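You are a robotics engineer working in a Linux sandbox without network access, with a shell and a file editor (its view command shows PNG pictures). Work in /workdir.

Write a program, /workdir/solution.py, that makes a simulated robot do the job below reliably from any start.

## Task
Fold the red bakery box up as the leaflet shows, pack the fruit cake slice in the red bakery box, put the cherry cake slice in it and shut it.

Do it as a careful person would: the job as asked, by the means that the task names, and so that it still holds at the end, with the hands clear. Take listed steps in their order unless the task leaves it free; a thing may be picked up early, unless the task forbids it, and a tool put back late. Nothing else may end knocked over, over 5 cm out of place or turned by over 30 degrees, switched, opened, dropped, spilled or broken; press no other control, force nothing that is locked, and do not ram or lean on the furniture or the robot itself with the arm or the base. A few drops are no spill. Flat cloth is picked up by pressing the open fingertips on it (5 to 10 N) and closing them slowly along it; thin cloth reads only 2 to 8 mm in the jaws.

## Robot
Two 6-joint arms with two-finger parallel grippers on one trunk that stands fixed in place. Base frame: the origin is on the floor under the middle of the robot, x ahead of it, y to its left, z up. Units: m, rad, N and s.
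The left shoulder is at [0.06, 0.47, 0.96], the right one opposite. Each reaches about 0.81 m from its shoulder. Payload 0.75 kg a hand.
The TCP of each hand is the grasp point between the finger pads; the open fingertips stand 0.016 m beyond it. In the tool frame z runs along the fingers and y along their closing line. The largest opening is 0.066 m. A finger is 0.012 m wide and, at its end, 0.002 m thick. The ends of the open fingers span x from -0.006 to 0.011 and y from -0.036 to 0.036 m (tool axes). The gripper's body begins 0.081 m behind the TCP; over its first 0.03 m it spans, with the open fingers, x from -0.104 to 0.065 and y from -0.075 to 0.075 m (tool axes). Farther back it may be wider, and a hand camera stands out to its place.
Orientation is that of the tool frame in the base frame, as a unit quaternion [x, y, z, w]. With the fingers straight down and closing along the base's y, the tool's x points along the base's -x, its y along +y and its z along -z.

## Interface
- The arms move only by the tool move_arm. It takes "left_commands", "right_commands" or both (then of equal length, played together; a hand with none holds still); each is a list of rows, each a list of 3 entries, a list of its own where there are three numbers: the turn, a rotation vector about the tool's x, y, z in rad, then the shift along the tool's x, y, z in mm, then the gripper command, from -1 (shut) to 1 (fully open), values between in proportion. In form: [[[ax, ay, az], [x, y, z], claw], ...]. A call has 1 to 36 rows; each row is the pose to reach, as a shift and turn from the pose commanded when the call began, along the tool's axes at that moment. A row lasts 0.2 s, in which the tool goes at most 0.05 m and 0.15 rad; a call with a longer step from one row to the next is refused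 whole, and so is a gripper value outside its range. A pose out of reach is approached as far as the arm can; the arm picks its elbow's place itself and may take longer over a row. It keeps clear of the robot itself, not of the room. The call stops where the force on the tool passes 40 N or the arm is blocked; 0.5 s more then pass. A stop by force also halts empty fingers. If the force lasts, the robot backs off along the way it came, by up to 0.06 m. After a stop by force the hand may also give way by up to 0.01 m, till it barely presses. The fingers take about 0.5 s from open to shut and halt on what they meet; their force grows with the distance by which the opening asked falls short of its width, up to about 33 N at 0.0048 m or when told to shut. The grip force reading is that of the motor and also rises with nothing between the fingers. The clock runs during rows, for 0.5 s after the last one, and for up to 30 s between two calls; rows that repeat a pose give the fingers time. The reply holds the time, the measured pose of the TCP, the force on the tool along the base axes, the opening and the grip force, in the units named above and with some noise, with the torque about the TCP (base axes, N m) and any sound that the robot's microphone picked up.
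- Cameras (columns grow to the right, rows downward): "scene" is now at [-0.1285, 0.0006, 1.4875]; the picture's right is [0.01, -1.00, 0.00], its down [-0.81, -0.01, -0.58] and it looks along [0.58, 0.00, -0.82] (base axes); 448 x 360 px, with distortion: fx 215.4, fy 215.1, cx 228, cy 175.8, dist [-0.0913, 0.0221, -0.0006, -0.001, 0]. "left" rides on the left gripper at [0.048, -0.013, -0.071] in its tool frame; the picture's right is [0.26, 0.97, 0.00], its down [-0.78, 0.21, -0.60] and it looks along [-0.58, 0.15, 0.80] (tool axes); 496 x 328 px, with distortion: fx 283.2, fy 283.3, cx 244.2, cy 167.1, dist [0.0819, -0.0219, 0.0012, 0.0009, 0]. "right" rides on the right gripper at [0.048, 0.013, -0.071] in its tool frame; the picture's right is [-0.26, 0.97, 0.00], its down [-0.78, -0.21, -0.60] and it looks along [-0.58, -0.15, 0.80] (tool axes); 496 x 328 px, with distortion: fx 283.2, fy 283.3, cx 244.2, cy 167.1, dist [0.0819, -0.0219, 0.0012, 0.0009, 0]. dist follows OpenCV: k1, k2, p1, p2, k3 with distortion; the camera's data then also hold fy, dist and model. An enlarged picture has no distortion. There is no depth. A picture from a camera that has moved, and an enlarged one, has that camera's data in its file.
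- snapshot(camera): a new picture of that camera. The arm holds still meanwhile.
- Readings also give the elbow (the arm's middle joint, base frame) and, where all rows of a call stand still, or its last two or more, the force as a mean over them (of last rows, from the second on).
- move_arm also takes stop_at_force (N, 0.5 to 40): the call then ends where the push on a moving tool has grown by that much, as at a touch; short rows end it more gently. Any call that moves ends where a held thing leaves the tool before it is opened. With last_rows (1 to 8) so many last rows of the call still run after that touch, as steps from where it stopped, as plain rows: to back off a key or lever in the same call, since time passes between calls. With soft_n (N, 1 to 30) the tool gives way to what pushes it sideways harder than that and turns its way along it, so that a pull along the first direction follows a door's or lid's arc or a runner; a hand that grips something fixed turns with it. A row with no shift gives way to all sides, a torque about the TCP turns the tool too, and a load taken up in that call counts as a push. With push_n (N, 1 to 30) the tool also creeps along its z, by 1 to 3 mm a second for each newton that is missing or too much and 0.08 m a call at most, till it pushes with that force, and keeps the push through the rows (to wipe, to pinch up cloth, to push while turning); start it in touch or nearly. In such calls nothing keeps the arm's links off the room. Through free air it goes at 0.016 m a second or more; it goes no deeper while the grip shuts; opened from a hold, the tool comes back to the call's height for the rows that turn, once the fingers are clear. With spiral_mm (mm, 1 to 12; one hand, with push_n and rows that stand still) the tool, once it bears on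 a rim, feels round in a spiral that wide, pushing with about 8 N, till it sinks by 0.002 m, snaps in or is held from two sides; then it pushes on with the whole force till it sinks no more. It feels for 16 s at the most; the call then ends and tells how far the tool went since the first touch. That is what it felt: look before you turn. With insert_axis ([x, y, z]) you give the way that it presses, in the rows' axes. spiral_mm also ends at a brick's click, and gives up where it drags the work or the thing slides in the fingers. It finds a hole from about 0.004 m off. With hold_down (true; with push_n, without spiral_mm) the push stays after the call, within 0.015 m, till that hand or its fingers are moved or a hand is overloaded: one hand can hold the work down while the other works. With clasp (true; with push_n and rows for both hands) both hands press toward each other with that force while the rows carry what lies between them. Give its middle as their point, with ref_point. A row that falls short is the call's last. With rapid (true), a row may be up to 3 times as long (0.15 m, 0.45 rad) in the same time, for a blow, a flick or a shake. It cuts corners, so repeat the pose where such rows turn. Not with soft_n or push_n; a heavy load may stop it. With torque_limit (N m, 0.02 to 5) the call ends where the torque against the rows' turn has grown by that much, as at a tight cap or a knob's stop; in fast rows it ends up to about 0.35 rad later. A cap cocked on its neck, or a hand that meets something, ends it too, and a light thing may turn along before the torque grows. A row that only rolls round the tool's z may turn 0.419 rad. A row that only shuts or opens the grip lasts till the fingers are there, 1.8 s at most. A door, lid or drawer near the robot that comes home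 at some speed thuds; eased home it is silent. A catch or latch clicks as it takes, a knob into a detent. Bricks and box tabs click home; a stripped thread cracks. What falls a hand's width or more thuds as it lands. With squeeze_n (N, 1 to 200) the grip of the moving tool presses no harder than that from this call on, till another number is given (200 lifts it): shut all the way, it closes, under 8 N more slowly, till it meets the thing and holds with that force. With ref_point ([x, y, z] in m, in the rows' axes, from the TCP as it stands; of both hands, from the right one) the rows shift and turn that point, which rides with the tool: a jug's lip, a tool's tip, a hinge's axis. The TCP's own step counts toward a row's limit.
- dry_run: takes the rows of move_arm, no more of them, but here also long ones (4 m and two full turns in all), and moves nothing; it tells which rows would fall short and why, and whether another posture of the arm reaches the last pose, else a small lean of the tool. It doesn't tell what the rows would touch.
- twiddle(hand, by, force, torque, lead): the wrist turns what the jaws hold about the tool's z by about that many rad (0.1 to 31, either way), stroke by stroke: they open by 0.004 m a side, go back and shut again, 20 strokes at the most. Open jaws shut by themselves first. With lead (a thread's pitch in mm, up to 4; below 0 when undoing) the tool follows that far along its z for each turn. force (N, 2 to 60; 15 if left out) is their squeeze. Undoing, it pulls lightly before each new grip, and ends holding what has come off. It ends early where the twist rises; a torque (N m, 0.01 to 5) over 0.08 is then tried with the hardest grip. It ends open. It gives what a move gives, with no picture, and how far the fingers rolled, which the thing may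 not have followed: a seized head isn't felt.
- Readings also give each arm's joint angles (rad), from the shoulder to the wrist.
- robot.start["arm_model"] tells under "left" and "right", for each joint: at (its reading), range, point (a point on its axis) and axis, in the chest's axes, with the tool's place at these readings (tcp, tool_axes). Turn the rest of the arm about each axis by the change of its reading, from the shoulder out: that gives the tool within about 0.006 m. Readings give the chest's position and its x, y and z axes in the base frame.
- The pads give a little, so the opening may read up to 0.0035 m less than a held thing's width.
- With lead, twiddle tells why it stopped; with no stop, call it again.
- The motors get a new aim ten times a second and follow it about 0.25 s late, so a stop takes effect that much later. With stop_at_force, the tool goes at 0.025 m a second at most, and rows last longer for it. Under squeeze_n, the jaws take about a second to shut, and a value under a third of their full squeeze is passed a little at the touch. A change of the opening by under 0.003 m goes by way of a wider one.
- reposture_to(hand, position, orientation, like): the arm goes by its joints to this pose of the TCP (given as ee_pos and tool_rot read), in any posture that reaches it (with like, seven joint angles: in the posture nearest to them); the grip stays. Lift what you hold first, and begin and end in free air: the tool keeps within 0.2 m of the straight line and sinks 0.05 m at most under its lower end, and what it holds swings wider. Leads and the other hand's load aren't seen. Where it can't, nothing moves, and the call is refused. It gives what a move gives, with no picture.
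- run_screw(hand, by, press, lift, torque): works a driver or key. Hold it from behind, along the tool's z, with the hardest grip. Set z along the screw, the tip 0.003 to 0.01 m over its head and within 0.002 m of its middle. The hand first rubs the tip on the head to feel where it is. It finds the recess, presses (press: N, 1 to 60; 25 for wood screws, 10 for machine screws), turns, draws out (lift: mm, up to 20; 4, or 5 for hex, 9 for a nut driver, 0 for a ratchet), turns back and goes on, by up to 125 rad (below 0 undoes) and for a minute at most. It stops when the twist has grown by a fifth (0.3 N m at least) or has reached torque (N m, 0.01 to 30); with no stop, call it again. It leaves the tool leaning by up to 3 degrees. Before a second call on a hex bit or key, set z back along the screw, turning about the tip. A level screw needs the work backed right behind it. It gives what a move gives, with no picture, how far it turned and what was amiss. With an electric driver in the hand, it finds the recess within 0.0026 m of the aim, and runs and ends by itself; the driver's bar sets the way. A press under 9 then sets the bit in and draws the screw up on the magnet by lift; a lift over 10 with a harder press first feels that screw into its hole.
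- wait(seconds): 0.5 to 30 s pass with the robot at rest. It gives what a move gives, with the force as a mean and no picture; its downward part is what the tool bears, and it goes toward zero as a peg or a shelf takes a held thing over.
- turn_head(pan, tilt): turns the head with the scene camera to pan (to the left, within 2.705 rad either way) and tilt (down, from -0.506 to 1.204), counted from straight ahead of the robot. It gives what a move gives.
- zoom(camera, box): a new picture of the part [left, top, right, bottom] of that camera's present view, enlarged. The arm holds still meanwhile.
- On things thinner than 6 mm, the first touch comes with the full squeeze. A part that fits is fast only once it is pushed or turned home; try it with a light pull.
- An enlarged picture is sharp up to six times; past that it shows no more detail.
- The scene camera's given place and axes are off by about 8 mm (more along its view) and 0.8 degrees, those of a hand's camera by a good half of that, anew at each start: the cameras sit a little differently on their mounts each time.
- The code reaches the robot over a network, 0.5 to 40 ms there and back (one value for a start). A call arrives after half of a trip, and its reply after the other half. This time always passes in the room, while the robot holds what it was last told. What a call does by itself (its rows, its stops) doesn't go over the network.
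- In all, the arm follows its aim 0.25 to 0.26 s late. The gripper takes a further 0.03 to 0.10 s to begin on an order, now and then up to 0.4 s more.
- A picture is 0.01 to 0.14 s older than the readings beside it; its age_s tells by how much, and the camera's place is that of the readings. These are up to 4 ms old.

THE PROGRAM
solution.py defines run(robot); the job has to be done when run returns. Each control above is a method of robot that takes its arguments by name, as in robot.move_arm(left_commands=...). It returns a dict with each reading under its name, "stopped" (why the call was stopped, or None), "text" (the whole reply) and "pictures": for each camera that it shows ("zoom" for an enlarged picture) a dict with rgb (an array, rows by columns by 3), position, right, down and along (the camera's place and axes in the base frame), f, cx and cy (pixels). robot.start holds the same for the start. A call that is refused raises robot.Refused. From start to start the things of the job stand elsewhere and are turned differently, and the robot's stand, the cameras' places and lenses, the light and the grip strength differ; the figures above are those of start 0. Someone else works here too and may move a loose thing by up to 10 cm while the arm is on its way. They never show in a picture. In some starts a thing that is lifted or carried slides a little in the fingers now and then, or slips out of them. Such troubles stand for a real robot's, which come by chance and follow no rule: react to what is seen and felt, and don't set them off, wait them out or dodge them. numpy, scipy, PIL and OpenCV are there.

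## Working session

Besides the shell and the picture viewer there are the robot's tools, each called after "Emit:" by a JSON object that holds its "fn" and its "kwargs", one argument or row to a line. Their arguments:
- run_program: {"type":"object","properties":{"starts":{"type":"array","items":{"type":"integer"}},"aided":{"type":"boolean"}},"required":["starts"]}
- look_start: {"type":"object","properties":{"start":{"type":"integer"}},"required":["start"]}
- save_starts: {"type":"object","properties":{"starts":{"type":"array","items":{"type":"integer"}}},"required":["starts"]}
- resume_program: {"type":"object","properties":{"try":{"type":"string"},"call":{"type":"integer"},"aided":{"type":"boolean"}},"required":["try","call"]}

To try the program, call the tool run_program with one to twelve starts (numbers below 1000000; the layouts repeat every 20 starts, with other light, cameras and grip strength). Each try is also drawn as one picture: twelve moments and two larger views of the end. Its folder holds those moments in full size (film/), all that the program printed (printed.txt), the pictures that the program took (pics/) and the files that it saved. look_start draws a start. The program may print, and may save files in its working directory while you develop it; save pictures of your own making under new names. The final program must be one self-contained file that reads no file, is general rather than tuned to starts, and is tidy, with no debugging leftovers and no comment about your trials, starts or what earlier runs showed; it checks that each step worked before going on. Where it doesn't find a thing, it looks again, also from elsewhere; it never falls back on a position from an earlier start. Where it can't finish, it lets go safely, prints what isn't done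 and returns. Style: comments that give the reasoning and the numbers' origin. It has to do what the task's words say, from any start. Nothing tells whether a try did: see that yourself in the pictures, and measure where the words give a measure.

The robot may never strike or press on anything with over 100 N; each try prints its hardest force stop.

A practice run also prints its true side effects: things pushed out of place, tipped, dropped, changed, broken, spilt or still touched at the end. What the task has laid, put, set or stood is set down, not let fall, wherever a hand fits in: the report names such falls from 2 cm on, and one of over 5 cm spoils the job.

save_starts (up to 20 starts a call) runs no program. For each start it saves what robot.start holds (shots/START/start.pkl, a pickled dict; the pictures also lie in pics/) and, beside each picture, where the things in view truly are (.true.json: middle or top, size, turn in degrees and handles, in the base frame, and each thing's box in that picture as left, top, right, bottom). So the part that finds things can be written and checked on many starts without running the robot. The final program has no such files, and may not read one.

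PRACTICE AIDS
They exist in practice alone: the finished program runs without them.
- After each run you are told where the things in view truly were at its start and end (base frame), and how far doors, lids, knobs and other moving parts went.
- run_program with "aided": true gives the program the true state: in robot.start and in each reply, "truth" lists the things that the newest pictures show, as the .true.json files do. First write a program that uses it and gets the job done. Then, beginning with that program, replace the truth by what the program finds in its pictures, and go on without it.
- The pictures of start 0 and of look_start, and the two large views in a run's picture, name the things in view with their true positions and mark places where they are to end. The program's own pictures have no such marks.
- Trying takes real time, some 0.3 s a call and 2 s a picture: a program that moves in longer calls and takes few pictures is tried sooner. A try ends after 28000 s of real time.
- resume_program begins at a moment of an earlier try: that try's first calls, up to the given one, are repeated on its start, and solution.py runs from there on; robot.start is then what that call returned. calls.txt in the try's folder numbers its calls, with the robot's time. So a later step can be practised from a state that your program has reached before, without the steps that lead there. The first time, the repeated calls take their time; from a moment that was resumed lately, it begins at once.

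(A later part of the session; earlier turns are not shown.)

```bash
cd /workdir; ls; ls -la dev; wc -l dev/*.py | tail -30
```

```text
dev
pics
runs
shots
solution.py
start0
total 188
drwxr-xr-x 2 agent agent  4096 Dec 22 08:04 .
drwxr-xr-x 7 agent agent  4096 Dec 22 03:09 ..
-rw-r--r-- 1 agent agent  2984 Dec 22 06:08 base.py
-rw-r--r-- 1 agent agent   147 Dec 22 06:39 build.sh
-rw-r--r-- 1 agent agent 13724 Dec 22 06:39 core.py
-rw-r--r-- 1 agent agent  3172 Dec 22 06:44 debug.py
-rw-r--r-- 1 agent agent    34 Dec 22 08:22 e1.py
-rw-r--r-- 1 agent agent  2029 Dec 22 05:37 e2.py
-rw-r--r-- 1 agent agent  1794 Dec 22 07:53 fake.py
-rw-r--r-- 1 agent agent 10474 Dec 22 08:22 fold.py
-rw-r--r-- 1 agent agent   196 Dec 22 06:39 last.sh
-rw-r--r-- 1 agent agent  9525 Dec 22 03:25 model.py
-rw-r--r-- 1 agent agent   571 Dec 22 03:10 mont.py
-rw-r--r-- 1 agent agent   190 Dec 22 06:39 off.py
-rw-r--r-- 1 agent agent  9424 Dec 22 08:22 plan.py
-rw-r--r-- 1 agent agent   293 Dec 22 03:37 res.py
-rw-r--r-- 1 agent agent 53367 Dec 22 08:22 resume.py
-rw-r--r-- 1 agent agent  4488 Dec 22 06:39 see.py
-rw-r--r-- 1 agent agent  1490 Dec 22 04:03 setup.py
-rw-r--r-- 1 agent agent   931 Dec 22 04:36 shape.py
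-rw-r--r-- 1 agent agent 11480 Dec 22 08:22 steps.py
-rw-r--r-- 1 agent agent  1066 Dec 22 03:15 sysid.py
    46 dev/base.py
   221 dev/core.py
    52 dev/debug.py
     2 dev/e1.py
    34 dev/e2.py
    36 dev/fake.py
   118 dev/fold.py
   152 dev/model.py
    10 dev/mont.py
     4 dev/off.py
   150 dev/plan.py
     4 dev/res.py
     1 dev/resume.py
    58 dev/see.py
    26 dev/setup.py
    15 dev/shape.py
   163 dev/steps.py
    18 dev/sysid.py
  1110 total
```

```bash
cd /workdir; cat dev/base.py dev/model.py dev/shape.py
```

```text
import time, pickle, json
import numpy as np, cv2
from scipy.spatial.transform import Rotation as Rot, Slerp
np.set_printoptions(precision=4, suppress=True, linewidth=200)
def unit(v):
    v=np.asarray(v,float); return v/np.linalg.norm(v)
def frame(z,y):
    z=unit(z); y=unit(np.asarray(y,float)-z*np.dot(z,y)); return np.column_stack([np.cross(y,z),y,z])
def rv(R): return Rot.from_matrix(R).as_rotvec()
def rm(v): return Rot.from_rotvec(np.asarray(v,float)).as_matrix()
def meas(r,h): return np.array(r[h+'_ee_pos']), Rot.from_quat(r[h+'_tool_rot']).as_matrix()
SH={'left':np.array([0.06,0.47,0.96]),'right':np.array([0.06,-0.47,0.96])}
MIR={'left':np.array([-1,1,1,-1,1,-1.]),'right':np.ones(6)}
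UP=np.hypot(0.06,0.3); UPA=np.arctan2(0.06,0.3); FORE=0.3; HAND=0.1997
R0=np.array([[0,0,1.],[0,1,0],[-1,0,0]])
QLO=np.array([-3.054,-1.815,0.035,-3.054,-1.832,-3.054]); QHI=np.array([3.054,1.221,3.106,3.054,2.199,3.054])
def Rx(a): c,s=np.cos(a),np.sin(a); return np.array([[1,0,0],[0,c,-s],[0,s,c]])
def Ry(a): c,s=np.cos(a),np.sin(a); return np.array([[c,0,s],[0,1,0],[-s,0,c]])
def Rz(a): c,s=np.cos(a),np.sin(a); return np.array([[c,-s,0],[s,c,0],[0,0,1]])
def chain(h,q):
    A=Rz(q[0]); e=SH[h]+A@Ry(q[1])@np.array([0.06,0,0.3])
    B=A@Ry(q[1]+q[2]-np.pi/2); w=e+B[:,0]*FORE
    C=B@Rx(q[3]); D=C@Ry(q[4]); R=D@Rx(q[5])@R0; p=w+R[:,2]*HAND
    return p,R,np.array([[0,0,1],A[:,1],A[:,1],B[:,0],C[:,1],D[:,0]]),np.array([SH[h],SH[h],e,w,w,w])
def fk(h,q): return chain(h,q)[:2]
def jac(h,q):
    p,R,ax,pt=chain(h,q); return np.vstack([np.cross(ax,p-pt).T,ax.T])
def ik(h,p,R):
    """joints for any number of TCP poses; nan where out of reach"""
    w=p-R[...,2]*HAND-SH[h]; q0=np.arctan2(w[...,1],w[...,0]); r=np.hypot(w[...,0],w[...,1]); d=np.hypot(r,w[...,2]); d=np.where(d<UP+FORE-1e-4,np.maximum(d,.05),np.nan)
    q1=np.arctan2(r,w[...,2])-np.arccos((UP**2+d*d-FORE**2)/(2*UP*d))-UPA; q2=np.pi-np.arccos((UP**2+FORE**2-d*d)/(2*UP*FORE))+UPA
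    c0,s0,c,s=np.cos(q0),np.sin(q0),np.sin(q1+q2),-np.cos(q1+q2)
    M=np.stack([c0*c,s0*c,-s,-s0,c0,0*c0,c0*s,s0*s,c],-1).reshape(R.shape)@R@R0.T
    return np.stack([q0,q1,q2,np.arctan2(M[...,1,0],-M[...,2,0]),np.arccos(np.clip(M[...,0,0],-1,1)),np.arctan2(M[...,0,1],M[...,0,2])],-1)
def qread(r,h): return np.delete(np.array(r[h+'_joint angles']),2)*MIR[h]
def q7(h,q): return np.insert(q*MIR[h],2,0).tolist()
def project(c,P):
    d=np.asarray(P,float)-c['position']; z=d@np.asarray(c['along']); x=d@np.asarray(c['right'])/z; y=d@np.asarray(c['down'])/z
    if 'dist' in c:
        k1,k2,p1,p2,_=c['dist']; r=np.minimum(x*x+y*y,2.5); k=1+k1*r+k2*r*r
        x,y=x*k+2*p1*x*y+p2*(r+2*x*x),y*k+p1*(r+2*y*y)+2*p2*x*y
    return np.stack([c['cx']+c['f']*x,c['cy']+c.get('fy',c['f'])*y],-1)
def grav(h,q):
    p,R,ax,pt=chain(h,q); e,w=pt[2],pt[3]
    ms=[(0.8,(SH[h]+e)/2,2),(0.6,(e+w)/2,3),(1.1,w+R[:,2]*.06-R[:,0]*.02,6)]
    return np.array([sum(-m*9.81*np.cross(ax[j],c-pt[j])[2] for m,c,n in ms if j<n) for j in range(6)])
TABLE=0.74; CARD=3.0
def _mirror(p): return [(-x,y) for x,y in p]
def _sym(p): return p+_mirror(p)[::-1]
_side=[(76.5,-70.7),(127.8,-70.7),(127.8,70.7),(76.5,70.7)]
_fear=[(80,-70.7),(80,-130.3),(116.5,-130.3),(126.3,-111.5),(126.3,-70.7)]
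_bear=[(80,70.7),(80,129.3),(116.5,129.3),(126.3,110),(126.3,70.7)]
_wing=[(72,131.5),(80,133.7),(88,138.7),(96,146.7),(104,157),(116,178),(116,239.5),(72,257)]
# name: parent, hinge point, hinge axis, outline
PANELS={'base':(None,(0,0),(1,0),_sym([(76.5,-74),(76.5,74)])),
 'sideR':('base',(76.5,0),(0,-1),_side),'sideL':('base',(-76.5,0),(0,1),_mirror(_side)),
 'fearR':('sideR',(0,-70.7),(-1,0),_fear),'fearL':('sideL',(0,-70.7),(-1,0),_mirror(_fear)),
 'bearR':('sideR',(0,70.7),(1,0),_bear),'bearL':('sideL',(0,70.7),(1,0),_mirror(_bear)),
 'front':('base',(0,-74),(-1,0),_sym([(78,-74),(78,-125.2)])),
 'top':('front',(0,-125.2),(-1,0),_sym([(74.5,-125.2),(74.5,-132)])),
 'inner':('top',(0,-132),(-1,0),_sym([(74,-132),(71.3,-181.2)])),
 'back':('base',(0,74),(1,0),_sym([(77.5,74),(77.5,125.2)])),
 'lid':('back',(0,125.2),(1,0),_sym([(72.5,125.2),(72.5,263.2)])),
 'wingR':('lid',(72,0),(0,-1),_wing),'wingL':('lid',(-72,0),(0,1),_mirror(_wing)),
 'flap':('lid',(0,263.2),(1,0),_sym([(68,263.2),(56.5,307)]))}
NAMES=list(PANELS); HINGES=NAMES[1:]
TRUE={'sideR':'right side','sideL':'left side','fearR':'right front ear','fearL':'left front ear','bearR':'right back ear','bearL':'left back ear','front':'front wall','top':'wall top','inner':'inner wall','back':'back wall','lid':'lid','wingR':'right lid wing','wingL':'left lid wing','flap':'lid flap'}
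def panel_frames(ang):
    """flat coordinates (mm, z=0 mid card) -> box frame (mm, z=0 table)"""
    F={'base':(np.eye(3),np.array([0,0,CARD/2]))}
    for n in HINGES:
        par,pt,ax,_=PANELS[n]; R,t=F[par]; a=np.radians(ang.get(n,0)); Q=Rx(a*ax[0]) if ax[0] else Ry(a*ax[1]); o=np.array([*pt,0.])
        F[n]=(R@Q,t+R@(o-Q@o))
    return F
def _inside(poly,xy,margin=0.):
    p=np.array(poly,float); e=np.roll(p,-1,0)-p; n=np.c_[e[:,1],-e[:,0]]/np.linalg.norm(e,axis=1)[:,None]
    n*=np.sign(((p-p.mean(0))*n).sum(1))[:,None]
    return (xy@n.T-(p*n).sum(1)).max(-1)<margin
def _edge_samples(step=4.):
    S=[]
    for i,n in enumerate(NAMES):
        p=np.array(PANELS[n][3],float)
        for a,b in zip(p,np.roll(p,-1,0)):
            L=np.linalg.norm(b-a); t=(b-a)/L; o=np.array([t[1],-t[0]]); o*=np.sign(o@(a-p.mean(0)))
            k=max(1,int(L/step))
            for s in (np.arange(k)+.5)/k:
                x=a+(b-a)*s
                if any(_inside(PANELS[m][3],x+o*.8,.01) for m in NAMES if m!=n): continue
                if n=='inner' and o[1]<-.9 and 24<abs(x[0])<61:
                    if not 27<abs(x[0])<58: continue
                    x=x+o*3
                if n=='base': continue
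                S.append([i,*x,*o])
    for sx in (1,-1):
        for x in np.arange(27,59,4.): S+= [[0,sx*x,-66.2,0,-1],[0,sx*x,-70.2,0,1]]
        S+=[[0,sx*24,-68.2,sx,0],[0,sx*60.5,-68.2,-sx,0]]*2
    return np.array(S)
EDGES=_edge_samples()
def redness(rgb):
    f=cv2.GaussianBlur(rgb.astype(np.float32),(0,0),.7)
    return (f[...,0]-.5*(f[...,1]+f[...,2]))
def cam_in(c,R,t):
    """camera c seen from a frame (R,t in m), in mm"""
    d=dict(c); d['position']=R.T@(np.array(c['position'])-t)*1000
    for k in ('right','down','along'): d[k]=R.T@np.array(c[k])
    return d
def edge_points(ang,eye,rows=EDGES,side=None):
    F=panel_frames(ang); idx=rows[:,0].astype(int)
    R=np.array([F[n][0] for n in NAMES])[idx]; t=np.array([F[n][1] for n in NAMES])[idx]
    P=R[:,:,0]*rows[:,1:2]+R[:,:,1]*rows[:,2:3]+t; N=R[:,:,2]
    facing=((eye-P)*N).sum(1)/np.linalg.norm(eye-P,axis=1)
    if side is None: side=np.sign(facing)
    return P+N*side[:,None]*CARD/2,R[:,:,0]*rows[:,3:4]+R[:,:,1]*rows[:,4:5],N,facing
def hidden(ang,eye,P,own,margin=1.):
    F=panel_frames(ang); out=np.zeros(len(P),bool)
    for i,n in enumerate(NAMES):
        R,t=F[n]; e=R.T@(eye-t); q=(P-t)@R; s=e[2]/(e[2]-q[:,2]+1e-9)
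        out|=(own!=i)&(s>0)&(q[:,2]*np.sign(e[2])<0)&_inside(PANELS[n][3],e[:2]+(q[:,:2]-e[:2])*s[:,None],margin)
    return out
def moved(c,d,about):
    """camera turned by d[3:] (rad) about a point and shifted by d[:3]"""
    Q=rm(d[3:]); o=dict(c); o['position']=about+Q@(c['position']-about)+d[:3]
    for k in ('right','down','along'): o[k]=Q@c[k]
    return o
def draw(c,ang,rgb=None,sc=2):
    im=cv2.resize(c['rgb'] if rgb is None else rgb,None,fx=sc,fy=sc,interpolation=cv2.INTER_CUBIC)
    P,O,N,f=edge_points(ang,c['position']); v=~hidden(ang,c['position'],P,EDGES[:,0])&((P-c['position'])@c['along']>20)
    for u in (project(c,P[v])+.5)*sc-.5:
        if np.abs(u).max()<5000: cv2.circle(im,(int(round(u[0])),int(round(u[1]))),1,(0,255,0),-1)
    return im
def find_edges(c,ang,red,bad,reach):
    eye=c['position']; P,O,N,facing=edge_points(ang,eye)
    ok=(np.abs(facing)>.15)&((P-eye)@c['along']>25)&~hidden(ang,eye,P,EDGES[:,0])
    u=project(c,P); T=np.cross(N,O); t=project(c,P+T*.5)-u; n=np.c_[t[:,1],-t[:,0]]; n/=np.linalg.norm(n,axis=1)[:,None]+1e-9
    n*=np.sign((n*(project(c,P+O*.5)-u)).sum(1))[:,None]
    H,W=red.shape; ok&=(u[:,0]>2)&(u[:,0]<W-3)&(u[:,1]>2)&(u[:,1]<H-3)
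    i=np.flatnonzero(ok)
    if len(i)==0: return i,u[i],n[i],facing[i]
    s=np.arange(-reach-2,reach+2.01,.5); g=(u[i,None]+n[i,None]*s[None,:,None]).astype(np.float32)
    prof=cv2.remap(red,g[...,0],g[...,1],cv2.INTER_LINEAR,borderMode=cv2.BORDER_REPLICATE); b=cv2.remap(bad,g[...,0],g[...,1],cv2.INTER_NEAREST,borderValue=1)
    lvl=np.percentile(prof.max(1),70)
    drop=(prof[:,:-6]-prof[:,6:])/(prof[:,:-6]+.25*lvl); drop[(b[:,:-6]+b[:,6:])>0]=0; s=s[3:-3]
    drop=np.where(prof[:,:-6]>.3*lvl,drop,0)
    k=np.argmax(np.minimum(drop,.6)*(1-.4*np.abs(s)/reach),1); r=np.arange(len(i))
    grad=(prof[:,2:-4]-prof[:,4:-2]); w=np.maximum(grad,0)**2*(np.abs(np.arange(len(s))-k[:,None])<=4)
    at=(w*s).sum(1)/(w.sum(1)+1e-6); good=drop[r,k]>.25
    return i[good],(u[i]+n[i]*at[:,None])[good],n[i][good],np.sign(facing[i][good])
def finger_mask(rgb):
    f=cv2.GaussianBlur(rgb.astype(np.float32),(0,0),1); m=((f.max(2)<.5*np.percentile(f.max(2),85))&(f[...,0]<1.5*f[...,1]+8)).astype(np.uint8)
    m=cv2.morphologyEx(m,cv2.MORPH_OPEN,np.ones((7,7),np.uint8))
    return cv2.dilate(m,np.ones((9,9),np.uint8))
def fit(c,ang,about,prior,free={},reaches=(30,20,12,8,5,3,3)):
    red=redness(c['rgb']); bad=finger_mask(c['rgb']); names=list(free); x=np.zeros(6+len(names)); sig=np.r_[prior,[free[n] for n in names]]
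    st=lambda x:(moved(c,x[:6],about),{**ang,**{n:ang.get(n,0)+x[6+j] for j,n in enumerate(names)}})
    eps=np.r_[[.05]*3,[2e-4]*3,[.05]*len(names)]
    for reach in reaches:
        cc,a=st(x); i,uv,n,side=find_edges(cc,a,red,bad,reach)
        if len(i)<8: return cc,a,x,None
        def res(x):
            cc,a=st(x); return ((project(cc,edge_points(a,cc['position'],EDGES[i],side)[0])-uv)*n).sum(1)
        r=res(x); J=np.column_stack([(res(x+np.eye(len(x))[j]*eps[j])-r)/eps[j] for j in range(len(x))]); d=np.zeros(len(x))
        for k in range(8):
            e=r+J@d; sc=max(.7,reach/3*.8**k); w=1/(1+(e/sc)**2)**2/(2*sc)**2
            A=J.T@(J*w[:,None])+np.diag(sig**-2.); d=-np.linalg.solve(A,J.T@(w*r)+x/sig**2)
        x=x+d
    e=res(x); cc,a=st(x)
    return cc,a,x,dict(n=len(i),inl=int((np.abs(e)<1.5).sum()),rms=float(np.sqrt(np.median(e**2))),sd=np.sqrt(np.diag(np.linalg.inv(A))),i=i,e=e)
TIPX=3.3; TIPZ=16.
def finger_edges(w):
    P=[];D=[];O=[]
    for s in (1,-1):
        y=w/2
        for u in np.linspace(2,30,12):
            P.append([8.25+.2*u,s*(y+1.8+.42*u),15.9-u]); D.append([.2,s*.42,-1]); O.append([1,0,.3])
            P.append([-1.65-.35*u,s*(y-.1+.1*u),15.9-u]); D.append([-.35,s*.1,-1]); O.append([0,-s,0])
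        for x in np.linspace(.3,6.3,6): P.append([x,s*(y-.1),15.9]); D.append([1,0,0]); O.append([0,-s,0])
    return np.array(P),np.array(D),np.array(O)
def fit_mount(c,w):
    """c: hand camera in the tool frame (mm); w: opening in mm"""
    P,D,O=finger_edges(w); g=cv2.GaussianBlur(c['rgb'].astype(np.float32).max(2),(0,0),.7); g=np.log(g+15); x=np.zeros(6); sig=np.array([4,4,4,.005,.005,.005]); eps=[.05]*3+[2e-4]*3
    pr=lambda x,P:project(moved(c,x,c['position']),P)
    for reach in (40,25,15,8,4,3,3):
        u=pr(x,P); t=pr(x,P+D*.3)-u; n=np.c_[t[:,1],-t[:,0]]; n/=np.linalg.norm(n,axis=1)[:,None]; n*=np.sign((n*(pr(x,P+O*.3)-u)).sum(1))[:,None]
        s=np.arange(-reach,reach+.01,.5); q=(u[:,None]+n[:,None]*s[None,:,None]).astype(np.float32)
        prof=cv2.remap(g,q[...,0],q[...,1],cv2.INTER_LINEAR,borderMode=cv2.BORDER_REPLICATE); gr=prof[:,2:]-prof[:,:-2]; k=gr.argmax(1); s=s[1:-1]
        lin=np.exp(prof); wt=np.maximum(lin[:,2:]-lin[:,:-2],0)**2*(np.abs(np.arange(len(s))-k[:,None])<=4); r=-(wt*s).sum(1)/(wt.sum(1)+1e-9)
        ok=(gr.max(1)>.1)&(u[:,0]>5)&(u[:,0]<g.shape[1]-6)&(u[:,1]<g.shape[0]-6)
        J=np.column_stack([((pr(x+np.eye(6)[j]*eps[j],P)-u)*n).sum(1)/eps[j] for j in range(6)]); d=np.zeros(6)
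        for k in range(8):
            e=r+J@d; sc=max(.6,reach/2*.75**k); wgt=ok/(1+(e/sc)**2)**2/sc**2
            d=-np.linalg.solve(J.T@(J*wgt[:,None])+np.diag(sig**-2.),J.T@(wgt*r)+x/sig**2)
        x=x+d
    return moved(c,x,c['position']),x,float((ok&(np.abs(r+J@d)<1)).mean())
def cam_out(c,R,t):
    d=dict(c); d['position']=R@c['position']/1000+t
    for k in ('right','down','along'): d[k]=R@c[k]
    return d
def cam_R(c): return np.column_stack([c['right'],c['down'],c['along']])
def _slab(x0,x1,y0,y1,z0,z1,r):
    """spheres (x, y, z, radius) that fill a block, mm"""
    ax=lambda a,b:np.linspace(a+r,b-r,int(np.ceil((b-a-2*r)/(1.3*r)))+1) if b-a>2*r else [(a+b)/2]
    return [(x,y,z,r) for x in ax(x0,x1) for y in ax(y0,y1) for z in ax(z0,z1)]
def _corners(x0,x1,y0,y1,z0,z1,r=5):
    return [(x,y,z,r) for x in (x0+r,x1-r) for y in (y0+r,y1-r) for z in (z0+r,z1-r)]
RAIL=(-33,28,-70,70,-98,-64); MOTOR=(-33,30,-36,36,-135,-95); MOUNT=(-106,-55,-24,24,-134,-82)
BODY=np.array(_slab(*RAIL,16)+_corners(*RAIL)+_slab(*MOTOR,20)+_slab(*MOUNT,18)+_corners(*MOUNT)+[(-45,0,-112,12),(54,0,-78,19)]+[(0,0,z,28) for z in (-150,-175,-200)],float)
def finger_spheres(w):
    S=[]
    for s in (1,-1):
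        for u in (1.5,6,12,20,30,42,55,68):
            t=min(1.9+.32*u,20); r=t/2; xa,xb=8.3+.2*u,-1.7-.35*u
            for x in np.linspace(xb+r,xa-r,3): S.append((x,s*(w/2+.1*u+r),16-u,r))
    return np.array(S)
```

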